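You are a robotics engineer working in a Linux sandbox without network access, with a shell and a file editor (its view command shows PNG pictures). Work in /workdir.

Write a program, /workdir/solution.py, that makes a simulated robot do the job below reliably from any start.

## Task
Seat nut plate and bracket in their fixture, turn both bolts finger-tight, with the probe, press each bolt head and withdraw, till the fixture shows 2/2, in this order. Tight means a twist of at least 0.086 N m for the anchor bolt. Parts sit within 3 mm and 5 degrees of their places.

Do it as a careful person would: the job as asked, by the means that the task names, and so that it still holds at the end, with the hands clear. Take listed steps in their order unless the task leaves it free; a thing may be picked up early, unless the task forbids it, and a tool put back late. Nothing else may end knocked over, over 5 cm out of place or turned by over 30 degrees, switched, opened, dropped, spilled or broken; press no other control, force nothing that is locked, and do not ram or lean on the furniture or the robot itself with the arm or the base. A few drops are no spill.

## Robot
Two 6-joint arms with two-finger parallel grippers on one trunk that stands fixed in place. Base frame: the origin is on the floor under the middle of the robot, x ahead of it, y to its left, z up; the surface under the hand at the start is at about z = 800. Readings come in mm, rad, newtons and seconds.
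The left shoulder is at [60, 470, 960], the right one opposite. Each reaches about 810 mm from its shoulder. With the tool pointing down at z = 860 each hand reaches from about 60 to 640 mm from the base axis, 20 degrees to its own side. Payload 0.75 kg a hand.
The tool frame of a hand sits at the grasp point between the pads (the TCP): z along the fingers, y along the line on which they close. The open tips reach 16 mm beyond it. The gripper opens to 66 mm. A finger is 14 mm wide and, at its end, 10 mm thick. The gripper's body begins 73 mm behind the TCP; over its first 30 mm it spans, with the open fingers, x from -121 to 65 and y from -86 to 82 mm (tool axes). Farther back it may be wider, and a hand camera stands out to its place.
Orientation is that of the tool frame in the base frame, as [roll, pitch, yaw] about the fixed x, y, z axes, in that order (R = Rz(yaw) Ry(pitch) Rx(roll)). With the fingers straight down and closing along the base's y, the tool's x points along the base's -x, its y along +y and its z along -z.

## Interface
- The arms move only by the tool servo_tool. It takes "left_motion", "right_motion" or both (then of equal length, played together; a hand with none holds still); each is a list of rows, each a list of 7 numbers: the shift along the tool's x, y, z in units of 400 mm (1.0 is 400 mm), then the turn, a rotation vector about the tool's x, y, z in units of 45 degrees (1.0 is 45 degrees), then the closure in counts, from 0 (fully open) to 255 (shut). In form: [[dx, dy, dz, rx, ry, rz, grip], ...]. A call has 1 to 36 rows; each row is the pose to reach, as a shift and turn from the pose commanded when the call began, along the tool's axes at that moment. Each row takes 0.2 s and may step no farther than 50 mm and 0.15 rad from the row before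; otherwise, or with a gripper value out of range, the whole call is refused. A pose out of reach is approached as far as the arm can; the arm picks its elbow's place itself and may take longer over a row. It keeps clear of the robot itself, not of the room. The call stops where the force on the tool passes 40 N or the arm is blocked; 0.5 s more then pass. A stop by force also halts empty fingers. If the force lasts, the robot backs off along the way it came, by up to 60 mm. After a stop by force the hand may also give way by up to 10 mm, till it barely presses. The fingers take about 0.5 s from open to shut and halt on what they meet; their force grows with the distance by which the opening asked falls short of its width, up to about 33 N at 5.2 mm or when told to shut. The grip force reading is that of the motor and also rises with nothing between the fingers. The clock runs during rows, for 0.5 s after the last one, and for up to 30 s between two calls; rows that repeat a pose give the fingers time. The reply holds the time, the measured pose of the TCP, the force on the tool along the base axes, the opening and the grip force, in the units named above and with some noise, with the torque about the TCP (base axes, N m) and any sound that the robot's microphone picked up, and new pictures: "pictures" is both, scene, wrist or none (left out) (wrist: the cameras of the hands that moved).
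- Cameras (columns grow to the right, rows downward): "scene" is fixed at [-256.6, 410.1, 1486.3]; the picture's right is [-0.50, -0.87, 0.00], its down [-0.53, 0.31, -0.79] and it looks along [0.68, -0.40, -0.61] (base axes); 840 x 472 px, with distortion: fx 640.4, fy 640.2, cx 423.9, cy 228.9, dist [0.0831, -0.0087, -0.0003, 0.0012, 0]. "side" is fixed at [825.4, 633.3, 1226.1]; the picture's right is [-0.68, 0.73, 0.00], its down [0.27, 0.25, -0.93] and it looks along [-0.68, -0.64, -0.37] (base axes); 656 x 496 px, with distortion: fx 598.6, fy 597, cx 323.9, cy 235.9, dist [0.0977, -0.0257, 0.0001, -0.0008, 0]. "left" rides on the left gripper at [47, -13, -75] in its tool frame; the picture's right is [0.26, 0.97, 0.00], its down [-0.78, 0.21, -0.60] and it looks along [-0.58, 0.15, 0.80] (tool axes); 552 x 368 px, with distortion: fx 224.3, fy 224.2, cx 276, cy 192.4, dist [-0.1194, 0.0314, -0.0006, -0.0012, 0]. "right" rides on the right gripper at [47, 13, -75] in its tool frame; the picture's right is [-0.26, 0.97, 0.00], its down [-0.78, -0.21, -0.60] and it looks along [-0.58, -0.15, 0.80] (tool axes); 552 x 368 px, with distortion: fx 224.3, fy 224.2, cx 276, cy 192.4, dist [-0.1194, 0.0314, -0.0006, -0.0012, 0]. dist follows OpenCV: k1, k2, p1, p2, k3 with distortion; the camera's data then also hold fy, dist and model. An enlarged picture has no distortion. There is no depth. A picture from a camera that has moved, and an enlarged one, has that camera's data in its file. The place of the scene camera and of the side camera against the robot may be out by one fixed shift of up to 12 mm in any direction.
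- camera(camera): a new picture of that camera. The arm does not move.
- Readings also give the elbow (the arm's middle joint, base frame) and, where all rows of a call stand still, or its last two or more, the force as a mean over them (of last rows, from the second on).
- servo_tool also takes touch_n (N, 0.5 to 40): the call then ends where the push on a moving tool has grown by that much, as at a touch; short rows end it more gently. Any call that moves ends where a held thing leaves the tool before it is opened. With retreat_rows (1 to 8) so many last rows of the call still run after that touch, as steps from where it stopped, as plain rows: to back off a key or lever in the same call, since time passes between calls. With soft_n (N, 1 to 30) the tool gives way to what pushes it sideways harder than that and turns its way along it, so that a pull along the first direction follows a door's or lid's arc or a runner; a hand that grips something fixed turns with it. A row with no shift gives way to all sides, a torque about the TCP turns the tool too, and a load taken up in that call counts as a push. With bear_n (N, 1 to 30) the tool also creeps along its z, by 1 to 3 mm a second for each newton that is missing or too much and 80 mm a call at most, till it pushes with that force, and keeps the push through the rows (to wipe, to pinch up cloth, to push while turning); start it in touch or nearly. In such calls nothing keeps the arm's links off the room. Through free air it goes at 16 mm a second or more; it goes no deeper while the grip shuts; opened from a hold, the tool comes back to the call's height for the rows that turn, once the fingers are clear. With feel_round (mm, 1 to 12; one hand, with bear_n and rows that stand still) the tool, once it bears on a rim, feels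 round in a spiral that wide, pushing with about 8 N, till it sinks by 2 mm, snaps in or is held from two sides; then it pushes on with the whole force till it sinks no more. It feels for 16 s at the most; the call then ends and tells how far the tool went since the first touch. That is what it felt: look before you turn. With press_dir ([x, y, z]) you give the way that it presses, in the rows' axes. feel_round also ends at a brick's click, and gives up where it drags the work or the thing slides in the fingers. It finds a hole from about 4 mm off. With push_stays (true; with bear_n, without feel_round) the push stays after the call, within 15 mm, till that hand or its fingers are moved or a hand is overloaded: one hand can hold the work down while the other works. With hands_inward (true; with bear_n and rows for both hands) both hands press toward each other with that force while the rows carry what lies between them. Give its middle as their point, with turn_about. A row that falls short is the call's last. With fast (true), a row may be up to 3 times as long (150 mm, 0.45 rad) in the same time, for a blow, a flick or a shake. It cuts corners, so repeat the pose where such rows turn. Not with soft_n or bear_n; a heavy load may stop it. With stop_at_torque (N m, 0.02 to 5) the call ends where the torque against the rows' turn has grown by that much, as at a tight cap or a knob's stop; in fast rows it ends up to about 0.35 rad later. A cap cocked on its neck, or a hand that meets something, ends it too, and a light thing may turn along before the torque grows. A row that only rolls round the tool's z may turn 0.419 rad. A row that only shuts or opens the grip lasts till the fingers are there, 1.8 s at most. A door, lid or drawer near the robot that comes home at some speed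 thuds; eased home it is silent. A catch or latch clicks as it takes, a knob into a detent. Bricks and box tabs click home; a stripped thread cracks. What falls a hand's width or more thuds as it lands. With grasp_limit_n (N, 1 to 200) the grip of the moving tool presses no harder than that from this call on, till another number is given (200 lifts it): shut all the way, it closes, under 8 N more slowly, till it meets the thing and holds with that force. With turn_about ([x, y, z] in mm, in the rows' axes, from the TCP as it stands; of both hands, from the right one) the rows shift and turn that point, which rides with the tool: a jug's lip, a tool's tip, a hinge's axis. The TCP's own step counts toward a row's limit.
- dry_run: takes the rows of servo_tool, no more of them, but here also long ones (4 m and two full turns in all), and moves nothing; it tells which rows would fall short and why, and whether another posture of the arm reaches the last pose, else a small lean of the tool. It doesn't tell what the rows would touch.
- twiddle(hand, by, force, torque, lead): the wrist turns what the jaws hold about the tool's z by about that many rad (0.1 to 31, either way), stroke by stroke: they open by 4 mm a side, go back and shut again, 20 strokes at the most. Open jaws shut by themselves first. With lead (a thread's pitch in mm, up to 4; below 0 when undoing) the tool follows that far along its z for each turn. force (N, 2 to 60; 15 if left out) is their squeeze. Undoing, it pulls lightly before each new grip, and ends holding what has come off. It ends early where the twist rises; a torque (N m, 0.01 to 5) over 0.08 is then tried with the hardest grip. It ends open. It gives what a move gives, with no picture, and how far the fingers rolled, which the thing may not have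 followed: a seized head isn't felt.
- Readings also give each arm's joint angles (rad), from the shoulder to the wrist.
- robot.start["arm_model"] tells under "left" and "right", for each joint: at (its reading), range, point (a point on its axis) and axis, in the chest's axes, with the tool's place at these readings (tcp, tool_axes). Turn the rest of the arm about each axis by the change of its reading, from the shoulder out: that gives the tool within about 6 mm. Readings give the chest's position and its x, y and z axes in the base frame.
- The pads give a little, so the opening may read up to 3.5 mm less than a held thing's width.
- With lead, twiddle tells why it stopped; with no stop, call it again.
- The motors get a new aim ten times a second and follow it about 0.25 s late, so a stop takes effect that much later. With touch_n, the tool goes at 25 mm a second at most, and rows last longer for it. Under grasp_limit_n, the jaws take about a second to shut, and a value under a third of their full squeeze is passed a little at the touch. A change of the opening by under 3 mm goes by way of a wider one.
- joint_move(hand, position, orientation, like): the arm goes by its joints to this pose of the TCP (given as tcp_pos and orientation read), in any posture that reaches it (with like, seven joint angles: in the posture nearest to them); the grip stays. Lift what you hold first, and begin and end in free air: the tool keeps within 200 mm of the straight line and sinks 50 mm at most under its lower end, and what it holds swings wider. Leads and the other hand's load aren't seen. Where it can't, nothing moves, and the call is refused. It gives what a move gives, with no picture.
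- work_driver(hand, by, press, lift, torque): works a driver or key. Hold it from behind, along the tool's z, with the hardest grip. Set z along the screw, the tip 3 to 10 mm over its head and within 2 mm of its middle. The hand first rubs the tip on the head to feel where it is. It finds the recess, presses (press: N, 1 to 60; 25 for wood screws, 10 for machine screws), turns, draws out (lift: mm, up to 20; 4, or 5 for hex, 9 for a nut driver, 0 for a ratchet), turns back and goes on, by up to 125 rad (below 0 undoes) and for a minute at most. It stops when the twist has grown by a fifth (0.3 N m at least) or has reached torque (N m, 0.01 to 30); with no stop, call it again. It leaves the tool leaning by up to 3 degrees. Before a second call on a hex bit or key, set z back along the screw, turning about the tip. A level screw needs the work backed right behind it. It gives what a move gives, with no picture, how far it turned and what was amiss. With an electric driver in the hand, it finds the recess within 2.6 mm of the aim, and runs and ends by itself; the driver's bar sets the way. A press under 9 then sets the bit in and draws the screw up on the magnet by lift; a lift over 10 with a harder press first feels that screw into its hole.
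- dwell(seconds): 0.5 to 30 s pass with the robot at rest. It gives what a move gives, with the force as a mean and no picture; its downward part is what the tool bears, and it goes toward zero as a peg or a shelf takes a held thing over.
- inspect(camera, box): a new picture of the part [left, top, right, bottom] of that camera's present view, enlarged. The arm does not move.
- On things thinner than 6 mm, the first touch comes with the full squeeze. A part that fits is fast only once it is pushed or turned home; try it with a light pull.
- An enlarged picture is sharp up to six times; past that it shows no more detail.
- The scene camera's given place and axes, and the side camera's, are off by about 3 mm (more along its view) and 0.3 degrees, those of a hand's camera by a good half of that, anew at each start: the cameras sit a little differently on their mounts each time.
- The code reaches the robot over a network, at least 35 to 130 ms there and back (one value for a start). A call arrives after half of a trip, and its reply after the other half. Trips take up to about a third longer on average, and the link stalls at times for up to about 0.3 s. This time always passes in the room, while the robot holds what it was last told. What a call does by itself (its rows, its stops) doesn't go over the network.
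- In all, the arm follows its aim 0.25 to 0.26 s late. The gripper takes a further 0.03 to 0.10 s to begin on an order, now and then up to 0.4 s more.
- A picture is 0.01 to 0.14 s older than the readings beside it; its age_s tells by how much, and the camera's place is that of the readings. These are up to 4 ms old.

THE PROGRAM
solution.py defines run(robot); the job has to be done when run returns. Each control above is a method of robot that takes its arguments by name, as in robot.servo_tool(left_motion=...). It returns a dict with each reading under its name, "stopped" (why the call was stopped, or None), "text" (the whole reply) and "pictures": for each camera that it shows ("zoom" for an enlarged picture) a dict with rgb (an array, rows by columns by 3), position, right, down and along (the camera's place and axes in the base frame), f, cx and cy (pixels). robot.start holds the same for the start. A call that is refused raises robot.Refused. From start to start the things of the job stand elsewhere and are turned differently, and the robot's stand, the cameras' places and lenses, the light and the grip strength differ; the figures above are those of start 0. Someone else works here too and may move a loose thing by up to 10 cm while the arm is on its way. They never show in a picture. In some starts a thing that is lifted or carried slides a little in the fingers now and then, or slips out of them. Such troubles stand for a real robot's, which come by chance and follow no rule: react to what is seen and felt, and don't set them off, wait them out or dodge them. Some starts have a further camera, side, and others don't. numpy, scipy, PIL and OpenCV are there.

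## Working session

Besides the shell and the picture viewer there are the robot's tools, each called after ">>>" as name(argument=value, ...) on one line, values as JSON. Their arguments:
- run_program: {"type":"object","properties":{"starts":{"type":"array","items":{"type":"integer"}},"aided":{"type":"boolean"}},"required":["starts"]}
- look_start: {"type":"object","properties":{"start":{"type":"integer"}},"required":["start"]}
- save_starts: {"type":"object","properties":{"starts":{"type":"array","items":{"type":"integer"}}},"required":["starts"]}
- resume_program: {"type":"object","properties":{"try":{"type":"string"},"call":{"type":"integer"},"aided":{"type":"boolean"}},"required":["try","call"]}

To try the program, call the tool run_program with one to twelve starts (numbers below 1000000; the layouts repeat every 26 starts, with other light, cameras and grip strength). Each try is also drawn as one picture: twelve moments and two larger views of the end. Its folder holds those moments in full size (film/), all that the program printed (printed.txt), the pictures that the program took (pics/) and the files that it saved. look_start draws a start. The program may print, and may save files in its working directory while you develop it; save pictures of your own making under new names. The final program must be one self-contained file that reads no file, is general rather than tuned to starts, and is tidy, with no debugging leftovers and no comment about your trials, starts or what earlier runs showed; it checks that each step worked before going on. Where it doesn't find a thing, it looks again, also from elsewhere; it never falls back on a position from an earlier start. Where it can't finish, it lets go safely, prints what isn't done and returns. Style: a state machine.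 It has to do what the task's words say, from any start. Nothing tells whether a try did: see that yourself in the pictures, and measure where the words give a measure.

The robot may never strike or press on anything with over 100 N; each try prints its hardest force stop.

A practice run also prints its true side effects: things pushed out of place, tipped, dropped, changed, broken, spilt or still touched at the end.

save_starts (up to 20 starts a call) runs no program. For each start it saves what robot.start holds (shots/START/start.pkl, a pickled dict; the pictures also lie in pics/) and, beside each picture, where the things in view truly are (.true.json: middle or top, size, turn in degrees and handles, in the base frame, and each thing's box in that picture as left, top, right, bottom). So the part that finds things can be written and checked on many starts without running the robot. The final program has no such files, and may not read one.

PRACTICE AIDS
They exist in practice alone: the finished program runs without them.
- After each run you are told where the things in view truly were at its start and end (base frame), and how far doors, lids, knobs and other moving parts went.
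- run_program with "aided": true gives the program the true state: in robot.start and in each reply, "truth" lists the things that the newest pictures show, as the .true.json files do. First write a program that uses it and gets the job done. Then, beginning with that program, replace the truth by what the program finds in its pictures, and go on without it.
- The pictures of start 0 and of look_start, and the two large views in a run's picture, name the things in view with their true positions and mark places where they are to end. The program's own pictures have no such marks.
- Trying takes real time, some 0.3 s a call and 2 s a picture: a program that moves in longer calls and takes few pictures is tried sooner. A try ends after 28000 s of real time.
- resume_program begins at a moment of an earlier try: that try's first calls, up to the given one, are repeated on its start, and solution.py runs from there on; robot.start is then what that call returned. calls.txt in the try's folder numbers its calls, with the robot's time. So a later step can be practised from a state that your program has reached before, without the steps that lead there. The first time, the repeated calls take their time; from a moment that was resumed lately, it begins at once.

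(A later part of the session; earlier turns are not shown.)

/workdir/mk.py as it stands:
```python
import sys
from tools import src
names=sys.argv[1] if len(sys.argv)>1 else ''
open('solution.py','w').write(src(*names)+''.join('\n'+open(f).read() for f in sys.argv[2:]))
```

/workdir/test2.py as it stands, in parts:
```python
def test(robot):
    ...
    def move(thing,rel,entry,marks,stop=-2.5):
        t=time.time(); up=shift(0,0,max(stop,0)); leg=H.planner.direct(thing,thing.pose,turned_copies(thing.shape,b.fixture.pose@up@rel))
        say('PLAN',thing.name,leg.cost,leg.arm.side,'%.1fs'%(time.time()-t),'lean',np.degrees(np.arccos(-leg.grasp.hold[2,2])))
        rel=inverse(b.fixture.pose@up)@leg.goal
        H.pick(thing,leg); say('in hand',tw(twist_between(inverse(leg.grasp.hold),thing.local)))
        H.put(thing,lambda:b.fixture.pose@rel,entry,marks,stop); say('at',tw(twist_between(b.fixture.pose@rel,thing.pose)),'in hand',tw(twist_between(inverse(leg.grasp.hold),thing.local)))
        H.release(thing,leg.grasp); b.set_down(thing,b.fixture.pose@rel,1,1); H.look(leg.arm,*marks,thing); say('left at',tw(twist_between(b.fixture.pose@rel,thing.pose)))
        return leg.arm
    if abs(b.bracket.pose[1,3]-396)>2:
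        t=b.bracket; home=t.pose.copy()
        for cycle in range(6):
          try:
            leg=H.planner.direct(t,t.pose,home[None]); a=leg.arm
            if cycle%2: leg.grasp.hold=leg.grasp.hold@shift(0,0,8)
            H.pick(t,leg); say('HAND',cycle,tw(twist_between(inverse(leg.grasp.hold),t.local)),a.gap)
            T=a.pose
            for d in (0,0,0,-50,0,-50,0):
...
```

```bash
cd /workdir && for s in 10 4 36; do echo "== $s"; grep -E 'HAND|TEXT' runs/018_start$s/log.txt | cut -c1-110 | sed 's/  */ /g' | paste - - - - | cut -c1-260; done; echo; grep -E 'hand|TEXT|first|second|PLAN|gap' runs/018_start14/log.txt | cut -c1-150
```

```text
== 10
HAND the bracket is not where it was	HAND [416.0, 562.0, 819.0] 0	HAND 1 [ 0.83 0.1 -0.45 0.21 0.21 -0.04] 3.0	HAND 0 [ 1. 0.02 -0.72 0.25 0.15 -0.05] 3.0
HAND 0 [ 1.02 0.02 -0.76 0.21 0.06 -0.02] 3.0	HAND 0 [ 1.02 0.04 -0.78 0.19 0.03 -0.04] 3.0	HAND -50 [ 0.41 0.58 0.01 -0.07 0.94 -0.53] 3.0	HAND 0 [ 0.94 0.07 -0.65 0.23 0.13 -0.07] 3.0
HAND -50 [ 0.4 0.57 -0.02 -0.02 0.99 -0.55] 3.0	HAND 0 [ 0.94 0.07 -0.65 0.2 0.09 -0.04] 3.0	HAND 2 [ 1.02 -0.35 -0.62 0.52 0.57 0.05] 2.5	HAND 0 [ 1.02 -0.39 -0.48 0.68 0.59 0.03] 2.5
HAND 0 [ 1.02 -0.4 -0.51 0.73 0.52 -0.02] 2.5	HAND 0 [ 1.03 -0.39 -0.49 0.73 0.52 -0.04] 2.5	HAND -50 [ 1.03 -0.36 -0.65 0.53 -0.06 0.04] 2.5	HAND 0 [ 1.02 -0.52 -0.46 0.78 0.56 0.04] 2.5
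HAND -50 [ 1.07 -0.4 -0.54 0.62 0.09 -0.02] 2.5	HAND 0 [ 1.04 -0.52 -0.48 0.83 0.59 -0.02] 2.5	HAND 3 [ 0.31 -0.16 -2.79 0.22 1.45 0.03] 2.7	HAND 0 [ 0.36 -0.12 -2.88 0.16 1.38 -0. ] 2.7
HAND 0 [ 0.37 -0.14 -2.9 0.22 1.39 0.02] 2.7	HAND 0 [ 0.38 -0.13 -2.91 0.22 1.39 0.01] 2.7	HAND -50 [ 0.37 -0.13 -2.87 0.18 1.4 0. ] 2.7	HAND 0 [ 0.37 -0.15 -2.91 0.21 1.42 0.03] 2.7
HAND -50 [ 0.36 -0.1 -2.86 0.18 1.28 -0.01] 2.7	HAND 0 [ 0.37 -0.16 -2.9 0.18 1.45 0.04] 2.7	HAND 4 [-1.13 -0.48 0.24 0.69 0.34 0.04] 2.5	HAND 0 [-1.12 -0.51 0.34 0.76 0.36 0. ] 2.5
HAND 0 [-1.12 -0.5 0.38 0.77 0.37 -0.02] 2.5	HAND 0 [-1.12 -0.5 0.4 0.76 0.36 -0.02] 2.5	HAND -50 [-1.13 -0.5 0.4 0.81 0.33 -0.03] 2.5	HAND 0 [-1.13 -0.52 0.36 0.77 0.37 -0.02] 2.5
HAND -50 [-1.13 -0.49 0.38 0.77 0.31 -0.05] 2.5	HAND 0 [-1.12 -0.51 0.37 0.78 0.37 -0.02] 2.5	HAND 5 [-0.39 -0.2 -3.02 0.15 1.33 0. ] 2.8	HAND 0 [-0.33 -0.24 -3.08 0.17 1.27 0.02] 2.8
HAND 0 [-0.34 -0.22 -3.01 0.15 1.25 0.03] 2.8	HAND 0 [-0.34 -0.23 -2.95 0.18 1.27 0.02] 2.8	HAND -50 [-0.33 -0.23 -2.9 0.27 1.21 -0.01] 2.8	HAND 0 [-0.35 -0.25 -2.93 0.18 1.31 0.03] 2.8
HAND -50 [-0.32 -0.2 -2.84 0.23 1.2 -0.04] 2.8	HAND 0 [-0.32 -0.23 -2.92 0.22 1.3 0. ] 2.8		
== 4
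HAND the bracket is not where it was	HAND [428.0, 397.0, 819.0] 0	HAND 1 [-0.44 -0.08 -1.01 0.29 -0.17 0.21] 3.0	HAND 0 [-0.44 -0.08 -1.01 0.29 -0.17 0.21] 3.0
HAND 0 [-0.44 -0.08 -1.01 0.29 -0.17 0.21] 3.0	HAND 0 [ 1.2 -1.29 13.58 1.02 -2.38 0.75] 3.0	HAND -50 [ 0.43 -0.7 15.17 0.74 -1.17 0.39] 2.6	HAND 0 [-0.16 0.04 16.15 0.04 -0.32 -0.02] 2.6
HAND -50 [-0.18 -0.06 16.29 0.06 -1.35 0.21] 2.6	HAND 0 [-0.23 0.6 15.7 -1.07 -1.21 0.17] 2.6	HAND 2 [-0.1 -0.28 0.67 0.73 0.73 -0.11] 2.7	HAND 0 [-0.16 -0.24 0.68 0.65 0.7 -0.04] 2.7
HAND 0 [-0.16 -0.22 0.68 0.64 0.72 -0.05] 2.7	HAND 0 [-0.17 -0.2 0.7 0.61 0.72 -0.05] 2.7	HAND -50 [-0.16 -0.17 0.69 0.64 0.59 -0.1 ] 2.7	HAND 0 [-0.17 -0.2 0.68 0.6 0.74 -0.06] 2.7
HAND -50 [-0.16 -0.18 0.69 0.65 0.68 -0.08] 2.7	HAND 0 [-0.14 -0.2 0.68 0.61 0.74 -0.06] 2.7	HAND 3 [ 0.88 0.16 0.51 0.06 0.91 -0.07] 2.7	HAND 0 [ 0.86 0.18 0.54 0.05 0.91 -0.06] 2.7
HAND 0 [ 0.86 0.2 0.54 0.04 0.9 -0.08] 2.7	HAND 0 [ 0.86 0.2 0.55 0.03 0.89 -0.08] 2.7	HAND -50 [ 0.84 0.23 0.54 0.05 0.86 -0.12] 2.7	HAND 0 [ 0.85 0.19 0.53 0.08 0.93 -0.07] 2.7
HAND -50 [ 0.86 0.19 0.54 0.09 0.89 -0.09] 2.7	HAND 0 [ 0.87 0.17 0.55 0.09 0.94 -0.07] 2.7	HAND 4 [ 0.44 -0.06 0.04 0.38 0.97 -0.06] 2.8	HAND 0 [ 0.42 -0.1 0.19 0.46 1. -0.08] 2.8
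HAND 0 [ 0.41 -0.07 0.26 0.45 0.94 -0.08] 2.8	HAND 0 [ 0.4 -0.07 0.3 0.49 0.95 -0.1 ] 2.8	HAND -50 [ 0.38 -0.07 0.32 0.52 0.97 -0.11] 2.8	HAND 0 [ 0.41 -0.13 0.3 0.56 0.99 -0.06] 2.8
HAND -50 [ 0.4 -0.11 0.32 0.55 0.99 -0.08] 2.8	HAND 0 [ 0.41 -0.12 0.33 0.55 1.01 -0.07] 2.8	HAND 5 [ 0.49 0.14 -0.31 0.13 0.72 0. ] 3.0	HAND 0 [ 0.49 0.17 -0.24 0.05 0.72 -0.01] 3.0
HAND 0 [ 0.49 0.2 -0.23 0.06 0.72 -0.05] 3.0	HAND 0 [ 0.49 0.21 -0.25 0.05 0.71 -0.07] 3.0	HAND -50 [ 0.43 -0.74 2.15 0.7 -0.74 0.45] 3.0	HAND 0 [ 0.6 -1.21 5.69 1.11 -1.74 0.72] 2.9
HAND -50 [ 0.17 -0.97 6.73 1.12 -0.74 0.49] 2.9	HAND 0 [ 0.77 -0.35 8.77 0.66 0.75 0.03] 2.9		
== 36
HAND 0 [ 0.5 -0.79 0.39 0.88 0.06 -0.09] 2.8	HAND 0 [ 0.49 -0.72 0.35 0.77 -0.02 -0.07] 2.8	HAND 0 [ 0.49 -0.7 0.33 0.75 0.01 -0.07] 2.8	HAND 0 [ 0.49 -0.69 0.34 0.72 -0.04 -0.06] 2.8
HAND -50 [ 0.53 -0.71 0.37 0.77 0.16 -0.08] 2.8	HAND 0 [ 0.49 -0.7 0.29 0.71 -0.07 -0.06] 2.8	HAND -50 [ 0.54 -0.68 0.29 0.61 -0.24 -0.02] 2.8	HAND 0 [ 0.51 -0.69 0.28 0.74 0.01 -0.08] 2.8
HAND 1 [ 0.72 -0.38 0.36 0.23 0.13 -0.09] 2.6	HAND 0 [ 0.71 -0.37 0.34 0.24 0.14 -0.05] 2.6	HAND 0 [ 0.7 -0.36 0.33 0.28 0.15 -0.06] 2.6	HAND 0 [ 0.7 -0.37 0.36 0.26 0.14 -0.04] 2.6
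HAND -50 [ 0.7 -0.36 0.35 0.21 0.15 -0.04] 2.6	HAND 0 [ 0.7 -0.36 0.31 0.23 0.08 -0.04] 2.6	HAND -50 [ 0.7 -0.35 0.35 0.21 0.14 -0.05] 2.6	HAND 0 [ 0.7 -0.37 0.31 0.25 0.1 -0.05] 2.6
HAND 2 [-0.08 -0.76 1.37 0.85 -0.35 -0.01] 2.6	HAND 0 [-0.04 -0.7 1.37 0.72 -0.48 -0.03] 2.6	HAND 0 [-0.08 -0.66 1.36 0.75 -0.36 -0.08] 2.6	HAND 0 [-0.04 -0.65 1.36 0.67 -0.49 -0.04] 2.6
 140 servo_tool TEXT ['stopped in row 7 (left hand): the held thing left the tool; the commanded pose is no	HAND the left arm was stopped: stopped in row 7 (left hand): the held thing left the tool; the commanded pose 	HAND [428.0, 493.0, 819.0] 0	HAND 3 [ 0.5
HAND 0 [ 0.5 -0.36 -0.03 0.23 0.23 -0.12] 2.7	HAND 0 [ 0.5 -0.36 -0.03 0.23 0.23 -0.12] 2.7	HAND 0 [ 0.5 -0.36 -0.03 0.23 0.23 -0.12] 2.7	HAND -50 [ 1.14 -1.19 11.67 -3.7 -7.84 0.3 ] 2.7
HAND 0 [ 1.07 -0.82 15.63 -3.93 -4.2 0.16] 2.7	HAND -50 [ 0.71 -0.55 16.47 -4.04 -3.21 0.11] 2.7	HAND 0 [ 0.66 -0.9 17.89 -3.41 -1.64 0.27] 2.7	HAND 4 [-0.58 -0.05 0.36 0.38 2.03 -0.49] 2.6
HAND 0 [-0.56 -0.08 0.33 0.44 2.02 -0.5 ] 2.6	HAND 0 [-0.56 -0.12 0.32 0.5 2.03 -0.48] 2.6	HAND 0 [-0.56 -0.12 0.33 0.49 2.03 -0.47] 2.6	HAND -50 [-0.54 -0.09 0.37 0.46 2.07 -0.51] 2.6
HAND 0 [-0.55 -0.07 0.34 0.41 2.01 -0.51] 2.6	HAND -50 [-0.57 -0.07 0.32 0.44 1.48 -0.49] 2.6	HAND 0 [-0.58 -0.09 0.29 0.39 1.93 -0.47] 2.6	HAND 5 [ 0.76 -0.55 3.31 0.25 -0.2 0.08] 2.9
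HAND 0 [ 0.45 -0.36 4.2 0.12 0.1 0.04] 2.9	HAND 0 [ 0.38 -0.33 4.41 0.25 0.46 -0.06] 2.9	HAND 0 [ 0.37 -0.32 4.46 0.22 0.41 -0.03] 2.9	HAND -50 [ 0.38 -0.33 4.49 0.23 0.73 -0.04] 2.9
HAND 0 [ 0.39 -0.3 4.4 0.12 0.3 0. ] 2.9	HAND -50 [ 0.4 -0.34 4.44 0.24 0.68 -0.06] 2.9	HAND 0 [ 0.35 -0.32 4.45 0.23 0.49 -0.04] 2.9	

PLAN nut plate 0.2937873671702965 left 0.0s lean 0.0
    19 gap asked 39.8 got 39.8
    39 gap asked 0.0 got 23.5
in hand [-1.13 -0.1  -1.12  1.67 -0.42 -0.08]
   first [ 1.65 -2.07  5.72 -0.57 -0.4  -0.18] [ 1.5 -4.6 10.3]
   first [ 1.19 -1.57  5.46 -0.24 -0.19 -0.18] [ 4.7 -6.9 12.7]
   first [-0.74 -0.31  1.78  0.21  0.27  0.1 ] [ 1.7 -3.   3.8]
   second [-0.02 -0.61 -0.81  0.21  0.21  0.1 ] [-0.1  0.   6.2]
at [ 0.45 -0.26 -1.07 -0.13  0.18  0.05] in hand [-1.72  0.52 -0.26 -0.66 -1.49  0.22]
    75 gap asked 31.5 got 31.4
PLAN bracket 2.4797503096619997 left 0.3s lean 0.0
    78 gap asked 19.0 got 19.5
    96 gap asked 0.0 got 2.6
in hand [-0.63 -0.08 -0.18  0.29  0.81 -0.05]
    100 servo_tool TEXT ['stopped in row 9 (left hand): the held thing left the tool; the commanded pose is now the measured one']
    H.put(thing,lambda:b.fixture.pose@rel,entry,marks,stop); say('at',tw(twist_between(b.fixture.pose@rel,thing.pose)),'in hand',tw(twist_between(inve
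<run_path>.Setback: the left arm was stopped: stopped in row 9 (left hand): the held thing left the tool; the commanded pose is now the measured one
```

```bash
cd /workdir && sed -i 's/if abs(b.bracket.pose\[1,3\]-396)>2:/if False:/' test2.py && python mk.py abcdefghijl prog.py test2.py
```

```text
(no output)
```

>>> run_program(starts=[14,22,8,34], aided=true)

```text
start 14: the program ran to its end; ended at 141 s after 91 calls; force stops 0; side effects: none; picture: runs/019_start14/film.png
truly, at the start (base frame, mm): nut plate middle [308.0, 349.0, 807.0], turned -112.0 degrees; anchor bracket middle [417.0, 396.0, 819.0], turned 107.0 degrees; anchor bolt middle [253.0, 160.0, 813.0], turned 20.0 degrees; anchor bolt middle [452.0, 4.0, 813.0], turned -130.0 degrees; probe middle [465.0, 63.0, 890.0], turned -162.0 degrees; bracket fixture middle [358.0, 140.0, 844.0], turned -90.0 degrees; shop rag middle [373.0, -292.0, 801.0]; left nest clamp middle [605.0, 381.0, 882.0], turned to 0.0 degrees (shut 0.0, open 100.0); alignment pin middle [545.0, 450.0, 827.0], turned -70.0 degrees; battery charger plug middle [740.0, -380.0, 940.0], turned -90.0 degrees; alignment pin middle [545.0, 485.0, 827.0], turned -90.0 degrees; battery charger middle [660.0, -340.0, 823.0], turned -90.0 degrees; battery charger cord middle [710.0, -375.0, 828.0]; seat pan middle [629.0, 140.0, 843.0], turned -90.0 degrees; battery pack middle [700.0, -230.0, 826.0], turned -90.0 degrees
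truly, at the end (base frame, mm): nut plate middle [340.0, 140.0, 822.0], turned 90.0 degrees; anchor bracket middle [431.0, 483.0, 819.0], turned 107.0 degrees; anchor bolt middle [253.0, 160.0, 813.0], turned 20.0 degrees; anchor bolt middle [452.0, 4.0, 813.0], turned -130.0 degrees; probe middle [465.0, 63.0, 890.0], turned -162.0 degrees; bracket fixture middle [358.0, 140.0, 844.0], turned -90.0 degrees; alignment pin middle [545.0, 450.0, 827.0], turned -70.0 degrees; alignment pin middle [545.0, 485.0, 827.0], turned -90.0 degrees; left nest clamp middle [605.0, 381.0, 882.0], turned to 0.0 degrees (shut 0.0, open 100.0); bolt tray middle [580.0, 610.0, 818.0], turned -90.0 degrees; flange bolt middle [545.0, 655.0, 826.0], turned -90.0 degrees; flange bolt middle [580.0, 655.0, 826.0], turned -21.0 degrees; shop rag middle [373.0, -292.0, 801.0]; flange bolt middle [615.0, 655.0, 826.0], turned 48.0 degrees; seat pan middle [629.0, 140.0, 843.0], turned -90.0 degrees; right bench drawer middle [390.0, 100.0, 677.0], slid to 0.0 (shut 0.0, open 330.0)
truly, parts that move: left nest clamp turns from 0 (shut) to 100 (open) degrees: 0 at the start, 0 to 0 on the way, 0 at the end; right bench drawer slides from 0 (shut) to 330 (open) mm: 0 at the start, 0 to 0 on the way, 0 at the end; right nest clamp turns from 0 (shut) to 100 (open) degrees: 0 at the start, 0 to 0 on the way, 0 at the end
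EXC

start 22: the program ran to its end; ended at 51 s after 27 calls; force stops 1, the hardest at 54 N; side effects: none; picture: runs/019_start22/film.png
truly, at the start (base frame, mm): nut plate middle [260.0, 245.0, 807.0], turned -84.0 degrees; anchor bracket middle [335.0, 411.0, 819.0], turned -80.0 degrees; anchor bolt middle [261.0, -34.0, 813.0], turned -26.0 degrees; anchor bolt middle [396.0, -122.0, 813.0], turned 107.0 degrees; probe middle [472.0, 56.0, 890.0], turned -11.0 degrees; bracket fixture middle [358.0, 140.0, 844.0], turned -90.0 degrees; bolt block middle [305.0, -50.0, 811.0], turned -90.0 degrees; shop rag middle [373.0, -292.0, 801.0]; right nest clamp middle [605.0, -101.0, 882.0], turned to 0.0 degrees (shut 0.0, open 100.0); right bench drawer middle [390.0, 100.0, 677.0], slid to 0.0 (shut 0.0, open 330.0)
truly, at the end (base frame, mm): nut plate middle [260.0, 245.0, 807.0], turned -84.0 degrees; anchor bracket middle [335.0, 411.0, 819.0], turned -80.0 degrees; anchor bolt middle [261.0, -34.0, 813.0], turned -26.0 degrees; anchor bolt middle [396.0, -122.0, 813.0], turned 107.0 degrees; probe middle [472.0, 56.0, 890.0], turned -11.0 degrees; bracket fixture middle [358.0, 140.0, 844.0], turned -90.0 degrees; right bench drawer middle [390.0, 100.0, 677.0], slid to 0.0 (shut 0.0, open 330.0); bolt block middle [305.0, -50.0, 811.0], turned -90.0 degrees; shop rag middle [373.0, -292.0, 801.0]; alignment pin middle [545.0, 450.0, 827.0], turned -70.0 degrees; alignment pin middle [545.0, 485.0, 827.0], turned -90.0 degrees; left nest clamp middle [605.0, 381.0, 882.0], turned to 0.0 degrees (shut 0.0, open 100.0); seat pan middle [630.0, 140.0, 843.0], turned -90.0 degrees; flange bolt middle [545.0, 565.0, 826.0], turned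 -44.0 degrees
truly, parts that move: right nest clamp turns from 0 (shut) to 100 (open) degrees: 0 at the start, 0 to 0 on the way, 0 at the end; right bench drawer slides from 0 (shut) to 330 (open) mm: 0 at the start, 0 to 0 on the way, 0 at the end; left nest clamp turns from 0 (shut) to 100 (open) degrees: 0 at the start, 0 to 0 on the way, 0 at the end
EXC

start 8: the program ran to its end; ended at 39 s after 18 calls; force stops 0; side effects: none; picture: runs/019_start8/film.png
truly, at the start (base frame, mm): nut plate middle [464.0, 53.0, 807.0], turned -68.0 degrees; anchor bracket middle [439.0, 385.0, 819.0], turned -122.0 degrees; anchor bolt middle [347.0, -28.0, 813.0], turned 18.0 degrees; anchor bolt middle [311.0, -172.0, 813.0], turned 66.0 degrees; probe middle [365.0, -121.0, 890.0], turned 139.0 degrees; bracket fixture middle [358.0, 140.0, 844.0], turned -90.0 degrees; bolt block middle [305.0, -50.0, 811.0], turned -90.0 degrees; shop rag middle [373.0, -292.0, 801.0]; right nest clamp middle [605.0, -101.0, 882.0], turned to 0.0 degrees (shut 0.0, open 100.0); seat pan middle [630.0, 140.0, 843.0], turned -90.0 degrees; right bench drawer middle [390.0, 100.0, 677.0], slid to 0.0 (shut 0.0, open 330.0); left nest clamp middle [605.0, 381.0, 882.0], turned to 0.0 degrees (shut 0.0, open 100.0); alignment pin middle [545.0, 450.0, 827.0], turned -70.0 degrees
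truly, at the end (base frame, mm): nut plate middle [464.0, 53.0, 807.0], turned -68.0 degrees; anchor bracket middle [439.0, 385.0, 819.0], turned -122.0 degrees; anchor bolt middle [347.0, -28.0, 813.0], turned 18.0 degrees; anchor bolt middle [311.0, -172.0, 813.0], turned 66.0 degrees; probe middle [365.0, -121.0, 890.0], turned 139.0 degrees; bracket fixture middle [358.0, 140.0, 844.0], turned -90.0 degrees; bolt block middle [305.0, -50.0, 811.0], turned -90.0 degrees; right bench drawer middle [390.0, 100.0, 677.0], slid to 0.0 (shut 0.0, open 330.0); seat pan middle [630.0, 140.0, 843.0], turned -90.0 degrees; shop rag middle [373.0, -292.0, 801.0]; right nest clamp middle [605.0, -101.0, 882.0], turned to 0.0 degrees (shut 0.0, open 100.0); left nest clamp middle [605.0, 381.0, 882.0], turned to 0.0 degrees (shut 0.0, open 100.0); alignment pin middle [545.0, 450.0, 827.0], turned -70.0 degrees; alignment pin middle [545.0, 485.0, 827.0], turned -90.0 degrees
truly, parts that move: right nest clamp turns from 0 (shut) to 100 (open) degrees: 0 at the start, 0 to 0 on the way, 0 at the end; right bench drawer slides from 0 (shut) to 330 (open) mm: 0 at the start, 0 to 0 on the way, 0 at the end; left nest clamp turns from 0 (shut) to 100 (open) degrees: 0 at the start, 0 to 0 on the way, 0 at the end
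EXC

start 34: the program ran to its end; ended at 37 s after 18 calls; force stops 0; side effects: none; picture: runs/019_start34/film.png
truly, at the start (base frame, mm): nut plate middle [464.0, 53.0, 807.0], turned -68.0 degrees; anchor bracket middle [439.0, 385.0, 819.0], turned -122.0 degrees; anchor bolt middle [347.0, -28.0, 813.0], turned 18.0 degrees; anchor bolt middle [311.0, -172.0, 813.0], turned 66.0 degrees; probe middle [365.0, -121.0, 890.0], turned 139.0 degrees; bracket fixture middle [358.0, 140.0, 844.0], turned -90.0 degrees; bolt block middle [305.0, -50.0, 811.0], turned -90.0 degrees; shop rag middle [373.0, -292.0, 801.0]; right nest clamp middle [605.0, -101.0, 882.0], turned to 0.0 degrees (shut 0.0, open 100.0); right bench drawer middle [390.0, 100.0, 677.0], slid to 0.0 (shut 0.0, open 330.0); seat pan middle [630.0, 140.0, 843.0], turned -90.0 degrees; left nest clamp middle [605.0, 381.0, 882.0], turned to 0.0 degrees (shut 0.0, open 100.0); alignment pin middle [545.0, 450.0, 827.0], turned -70.0 degrees; battery pack middle [700.0, -230.0, 826.0], turned -90.0 degrees
truly, at the end (base frame, mm): nut plate middle [464.0, 53.0, 807.0], turned -68.0 degrees; anchor bracket middle [439.0, 385.0, 819.0], turned -122.0 degrees; anchor bolt middle [347.0, -28.0, 813.0], turned 18.0 degrees; anchor bolt middle [311.0, -172.0, 813.0], turned 66.0 degrees; probe middle [365.0, -121.0, 890.0], turned 139.0 degrees; bracket fixture middle [358.0, 140.0, 844.0], turned -90.0 degrees; bolt block middle [305.0, -50.0, 811.0], turned -90.0 degrees; right bench drawer middle [390.0, 100.0, 677.0], slid to 0.0 (shut 0.0, open 330.0); seat pan middle [630.0, 140.0, 843.0], turned -90.0 degrees; shop rag middle [373.0, -292.0, 801.0]; right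 nest clamp middle [605.0, -101.0, 882.0], turned to 0.0 degrees (shut 0.0, open 100.0); left nest clamp middle [605.0, 381.0, 882.0], turned to 0.0 degrees (shut 0.0, open 100.0); alignment pin middle [545.0, 450.0, 827.0], turned -70.0 degrees; alignment pin middle [545.0, 485.0, 827.0], turned -90.0 degrees
truly, parts that move: right nest clamp turns from 0 (shut) to 100 (open) degrees: 0 at the start, 0 to 0 on the way, 0 at the end; right bench drawer slides from 0 (shut) to 330 (open) mm: 0 at the start, 0 to 0 on the way, 0 at the end; left nest clamp turns from 0 (shut) to 100 (open) degrees: 0 at the start, 0 to 0 on the way, 0 at the end
EXC
```

```bash
cd /workdir && grep -v -E 'File|\^\^|~~|^    [a-zA-Z]' runs/019_start22/log.txt | tail -16 | cut -c1-200; echo; sed -n '/in hand/,/PLAN bracket/p' runs/019_start14/log.txt | cut -c1-170 | head -70
```

```text
offsets [-0.26 -0.26  0.21 -0.11 -0.6  -3.  ] [ 46.76 -12.94 -74.14]
PLAN nut plate 0.9392335797946786 left 0.1s lean 0.0
    19 gap asked 39.8 got 40.0
      20 play 21 go [-59.1 104.5 -73. ] left [ 0.3  1.1 -2.2  0.2 -0.  -0.2] dq [  62 -237  597   -5 -353 2421] e [ 2  4  4  3 -6  3] F [  7 -11  -2]
    21 fit plate sup 0.85 seen 1.00 [ 1.62  0.31 -1.61 -0.41 -0.77 -0.64] sd [4.06 4.08 1.04 0.43 0.44 3.26]
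      22 play 5 go [  0.2   2.8 -40.6] left [-0.5 -0.7 -0.9  0.2  0.2  0. ] dq [   4   87   63    5 -157   16] e [-3  5 -3  0  3 -3] F [ 2 -3  7]
    23 fit plate sup 0.81 seen 1.00 [ 0.28 -1.04 -0.69 -0.77 -0.23 -0.01] sd [0.51 0.72 0.78 0.38 0.37 0.31]
      24 play 1 go [-0.7 -0.8 -8.2] left [ 0.4 -1.6  1.5 -0.3  0.   0.1] dq [  0  27   0  -8 -17   5] e [ 0 -2 -4 -5  3  3] F [0 0 5]
      25 play 1 go [ 0.5 -1.6 -0. ] left [ 0.5  0.4  1.1 -0.  -0.3  0. ] dq [ 0  0  0 -6 -8  3] e [ 0 -5  1  5  0 -5] F [ 0 -1  5]
    25 settle 2 [-0.86 -0.8  -8.64 -0.32  0.   -0.05] -> [ 0.45  0.38  2.21 -0.37 -0.76 -0.01] z 831.3 F [-0.4 -0.8  4.6]
      26 play 4 go [  0.3   0.4 -10.8] left [-1.1  0.4 -8.   0.5  0.3 -0.4] dq [ -2  23  19   8 -56  -7] e [ -3  25   2   2 -17   2] F [-5  5 34]
    27 servo_tool TEXT ['stopped in row 2 (left hand): the force on the tool passed its limit at 54 N (the readings are from after the stop); the commanded pose is now the measured one']
      27 play 1 go [-1.1  0.5 -8.9] left [ 0.9  1.  -9.2  0.5  0.6 -0.7] dq [  0  30   0  -4 -15   9] e [  5  32  -2  -2 -16  18] F [-2 -2  7]
Traceback (most recent call last):
<run_path>.Setback: the left arm was stopped: stopped in row 2 (left hand): the force on the tool passed its limit at 54 N (the readings are from after the stop); the commanded pose is now the measure


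in hand [-0.02 -0.15 -0.53  1.25  0.13  0.21]
      47 play 89 go [  28.6 -205.4   21.5] left [-0.5  0.7  0.5 -0.5 -0.2 -0.1] dq [-408  342 -622   11  254 2347] e [  1  -8  12  -2 -13   4] F [ 2 -2  3]
    48 fit fix sup 0.74 seen 0.32 [ 0.57 -0.79  2.62  0.   -0.22  0.06] sd [1.37 1.57 1.22 0.42 0.41 0.4 ]
    48 fit plate sup 0.82 seen 0.82 [ 0.63 -0.5  -3.39 -0.38 -1.98 -0.13] sd [1.03 1.13 1.22 2.04 2.08 2.02]
      49 play 3 go [-0.7 -0.6 -5.7] left [1.1 0.  1.1 0.1 0.  0.3] dq [  8  20 -12 -26  10  21] e [ 2  1 -6  0  6 -3] F [-12  12  -2]
    50 fit fix sup 0.75 seen 0.31 [-0.1   0.55  0.52  0.12 -0.21  0.01] sd [0.31 0.54 0.7  0.3  0.31 0.3 ]
    50 fit plate sup 0.84 seen 0.81 [-0.05 -0.32 -0.51 -0.08 -0.   -0.13] sd [0.24 0.53 0.73 0.49 0.67 0.31]
      51 play 3 go [ 0.1 -0.2 -3.6] left [-1.5  0.5  0.1 -0.   0.2 -0.2] dq [ -2   9  -2   4  -3 -10] e [-1 -3  5 -3 -1  4] F [-6  8  1]
      52 play 1 go [-1.4  0.4  0. ] left [ 0.4 -0.4 -0.4 -0.2 -0.   0.1] dq [ 0  0  0 -5  6  5] e [ 1  1  0 -2 -4  0] F [-9 10 -2]
      53 play 1 go [ 0.4 -0.4 -1.3] left [-0.3  0.5 -0.9  0.2  0.1 -0.4] dq [ 0  3  0  0 -5 -2] e [0 2 0 1 1 6] F [-4  5  2]
      54 play 1 go [-0.3  0.3 -1.7] left [-0.6  0.7 -0.7  0.2  0.3 -0. ] dq [0 4 0 0 0 7] e [ 1  2  0 -1  5  2] F [-3  4  2]
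      55 play 1 go [-0.7  0.8  0. ] left [ 0.   0.9  0.7  0.2 -0.1  0.3] dq [0 0 0 0 5 0] e [ 0 -2  1  3  2 -6] F [-9  9 -1]
      56 play 1 go [0.1 0.9 0. ] left [ 0.9 -0.5  0.6 -0.2 -0.3  0.2] dq [ 0  0  0  4  3 -6] e [ 0 -2  1  2 -5 -5] F [-10  13  -2]
      57 play 1 go [ 0.9 -0.5 -0. ] left [ 0.1  0.5  0.2  0.1 -0.1  0.2] dq [ 0  0  0  2 -5 -5] e [ 0 -1  1  3  0 -5] F [-7  9  0]
      58 play 1 go [ 0.3  0.3 -0. ] left [-0.5 -0.2 -0.  -0.1  0.3 -0.3] dq [ 0  0  0  2  0 -5] e [ 1  1 -2 -5  3  8] F [-3  4  1]
      59 play 1 go [-0.7 -0.   0. ] left [-0.7  0.1  0.  -0.1  0.2  0.1] dq [ 0  0  0 -3  2  6] e [ 1 -1  1 -4  1  1] F [-4  6  0]
    59 settle 8 [-1.56  0.47 -0.93 -0.04  0.17 -0.15] -> [-0.77  0.08  1.52 -0.55  0.    0.08] z 842.6 F [-4.   5.7 -0.1]
      60 play 6 go [-0.8  0.3 -6.5] left [-0.7  1.1 -3.7  0.2  0.3  0.2] dq [  2   6  16  -7 -29   5] e [ 1  6  4 -2 -4 -2] F [ 4 -7 14]
   first [ 0.8  -1.14  5.47 -0.19 -0.29 -0.25] [ 3.9 -6.6 14.4]
      61 play 5 go [-0.7  1.1 10.3] left [ 0.6 -0.2  2.3  0.2 -0.   0.1] dq [  1 -18  -9  -2  33  -2] e [ 0 -1 -7  2 11 -3] F [ -1   0 -12]
    62 fit fix sup 0.76 seen 0.31 [-0.35  0.18  0.12  0.08 -0.11  0.04] sd [0.38 0.57 0.66 0.28 0.3  0.27]
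    62 fit plate sup 0.82 seen 0.82 [ 0.03 -0.16 -0.08 -0.2  -0.09  0.17] sd [0.21 0.47 0.65 0.38 0.52 0.26]
      63 play 3 go [-0.2 -0.5 -2.9] left [ 0.4 -0.1 -1.8 -0.   0.  -0. ] dq [-3 10 -6  4  4 -5] e [ 1  4  0 -1 -4  2] F [-7 10  0]
      64 play 1 go [ 0.2 -0.3 -2.7] left [ 0.7  0.   0.5 -0.2 -0.1 -0. ] dq [ 0  6  0  0 -6  0] e [ 1 -2  2  0 -4  2] F [-10  12   0]
      65 play 1 go [ 0.8  0.  -0. ] left [ 0.6  0.3 -0.1  0.1 -0.2 -0. ] dq [ 0  0  0  4 -2  0] e [ 0  0  0  5 -1 -2] F [-9 12  0]
      66 play 1 go [ 0.5  0.4 -0. ] left [ 0.2  0.6  0.4  0.1 -0.2  0. ] dq [ 0  0  0  4  0 -2] e [ 0 -2  1  4  0 -3] F [-9 10  1]
      67 play 1 go [ 0.4  0.4 -0. ] left [-0.8 -0.4 -0.1 -0.2  0.2  0. ] dq [ 0  0  0  3  0 -2] e [ 0  0  1 -5  0  3] F [-8 10  0]
      68 play 1 go [-0.9 -0.3  0. ] left [-0.  -0.5 -0.3 -0.2 -0.1 -0. ] dq [ 0  0  0 -5  2  2] e [ 0 -1  2 -2 -5  1] F [-11  13  -2]
      69 play 1 go [-0.  -0.5 -0. ] left [-0.1 -0.3 -0.  -0.2 -0.   0.2] dq [ 0  0  0 -2 -2  2] e [ 0 -1  2 -1 -3 -4] F [-10   9  -1]
    69 settle 6 [ 0.39 -0.16 -2.76 -0.04  0.03 -0.03] -> [-0.11 -0.34  0.39 -0.56 -0.18  0.25] z 843.7 F [-9.5  9.3 -0.8]
      70 play 7 go [-0.2 -0.1 -7.6] left [-0.8  1.2 -3.7  0.   0.2  0.2] dq [  1   8  16  -5 -33   0] e [ 2  4  7 -3 -9  0] F [ 3 -4 13]
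   first [ 0.86 -1.18  5.5  -0.02 -0.21 -0.2 ] [ 3.4 -4.1 13.2]
      71 play 5 go [-0.8  1.2 10.3] left [0.2 1.1 1.  0.1 0.  0.2] dq [  2 -20  -5  -3  28   0] e [ 1 -2  0  1  4 -3] F [ -2   0 -12]
    72 fit fix sup 0.76 seen 0.31 [ 0.15 -0.01  0.16  0.05 -0.17 -0.01] sd [0.35 0.55 0.64 0.27 0.29 0.25]
    72 fit plate sup 0.83 seen 0.82 [ 0.02 -0.07  0.06 -0.23 -0.05  0.07] sd [0.19 0.45 0.62 0.33 0.44 0.24]
      73 play 4 go [-0.8  0.7 -4.1] left [ 0.3 -0.5  0.6 -0.  -0.   0.2] dq [-2  8  3  4 -5 -8] e [ 0  0 -3  0  2 -3] F [ 4 -3  3]
      74 play 1 go [ 0.3 -0.4 -0. ] left [ 0.5 -0.5  0.2 -0.1 -0.1  0.2] dq [ 0  0  0  0 -3 -3] e [ 0  0 -1  0 -2 -3] F [-1  2  2]
      75 play 1 go [ 0.4 -0.5 -0. ] left [-0.1  0.3  0.3 -0.   0.  -0.1] dq [ 0  0  0  0 -3 -3] e [ 0 -1  1 -1  0  2] F [ 2 -2  2]
    75 settle 2 [ 0.27 -0.52 -0.41 -0.01 -0.02  0.17] -> [-0.18  0.23  0.07  0.11  0.14 -0.05] z 844.0 F [ 1.8 -2.2  2.4]
      76 play 7 go [-0.1  0.2 -7.9] left [-0.9  0.8 -3.6  0.1  0.2 -0. ] dq [  0  15   5  -1 -17   2] e [ 1  5  5 -2 -6  3] F [-1  2  9]
   first [ 1.02 -0.84  5.35 -0.11 -0.25  0.05] [-0.9  2.1  9.2]
      77 play 5 go [-0.9  0.8 10.4] left [-0.6  1.4 -0.4  0.3  0.1  0.1] dq [  1 -19  -8  -2  32   3] e [ 0 -1  3  2  2 -2] F [  2  -3 -12]
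    78 fit fix sup 0.77 seen 0.31 [ 0.06  0.05  0.16  0.06 -0.14 -0.01] sd [0.31 0.52 0.62 0.26 0.27 0.24]
    78 fit plate sup 0.83 seen 0.83 [ 0.02 -0.1  -0.01 -0.21 -0.03  0.1 ] sd [0.19 0.44 0.6  0.31 0.4  0.23]
      79 play 4 go [-1.5  0.9 -5.5] left [-0.9  0.4 -1.   0.1  0.1  0. ] dq [-3 10  5  4 -6 -6] e [-1  1  3  0 -1 -2] F [1 0 3]
      80 play 1 go [-0.8  0.3 -2.7] left [ 0.6  0.2 -0.8  0.1  0.2  0.1] dq [ 0  6  0 -2  0  0] e [ 2  4 -4 -2  3  2] F [ 2 -1  4]
      81 play 1 go [0.4 0.3 0. ] left [ 0.2 -0.1  1.1 -0.  -0.   0. ] dq [ 0  0  0  3  0 -2] e [ 0 -2 -1  1  2 -1] F [-2  1  1]
    81 settle 2 [-0.95  0.42 -1.96  0.12  0.1   0.04] -> [ 0.28 -0.18  1.06 -0.11  0.04  0.04] z 843.0 F [-1.8  1.2  1.2]
      82 play 6 go [ 0.3 -0.1 -6.9] left [ 0.2 -0.  -2.5  0.1  0.2 -0. ] dq [  1  13   6  -2 -19   2] e [ 1  7 -2 -2 -1  2] F [ 1 -2  7]
   first [-0.11  0.    4.28 -0.12 -0.21  0.02] [ 0.7 -2.   7. ]
      83 play 6 go [ 0.2 -0.  -6.8] left [ 0.2  0.3 -4.5  0.4  0.3  0. ] dq [  1  15   1  -2 -12   2] e [ 1 13 -4  0  1  0] F [-4  4 10]
   second [-0.05 -0.5   2.02 -0.41 -0.32 -0.04] [-3.7  3.7  9.8]
    84 fit fix sup 0.76 seen 0.31 [ 0.02  0.26  0.3   0.05 -0.09 -0.02] sd [0.29 0.48 0.58 0.25 0.26 0.24]
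    84 fit plate sup 0.71 seen 0.82 [-0.04 -0.25 -0.17  0.38  0.02 -0.27] sd [0.18 0.43 0.59 0.29 0.37 0.23]
at [ 0.71 -0.14  2.   -0.33 -0.4  -0.09] in hand [-0.44  0.4   2.43 -0.73 -0.67  0.4 ]
    85 gap asked 31.3 got 31.4
      86 play 7 go [ 0.3 -0.2 35. ] left [-0.4  0.3 -2.6  0.2  0.1 -0.2] dq [  0 -58 -37   0  95   0] e [-1  5  1  1 -1  3] F [-1  1 -9]
    87 fit fix sup 0.73 seen 0.46 [-0.37 -0.19 -0.35 -0.03  0.03  0.04] sd [0.42 0.62 0.67 0.25 0.27 0.23]
    87 fit plate sup 0.87 seen 0.86 [ 0.8  -0.4   0.34  1.3   0.17  0.08] sd [1.82 1.79 1.24 1.03 1.04 1.22]
left at [ 0.71 -0.51  0.3   1.22  0.22  0.11]
PLAN bracket 2.478566225581617 left 0.3s lean 0.0
    H.pick(thing,leg); say('in hand',tw(twist_between(inverse(leg.grasp.hold),thing.local)))
    ~~~~~~^^^^^^^^^^^
  File "solution.py", line 1070, in pick
    raise Setback(f'the {thing.name} is not where it was')
<run_path>.Setback: the bracket is not where it was
```

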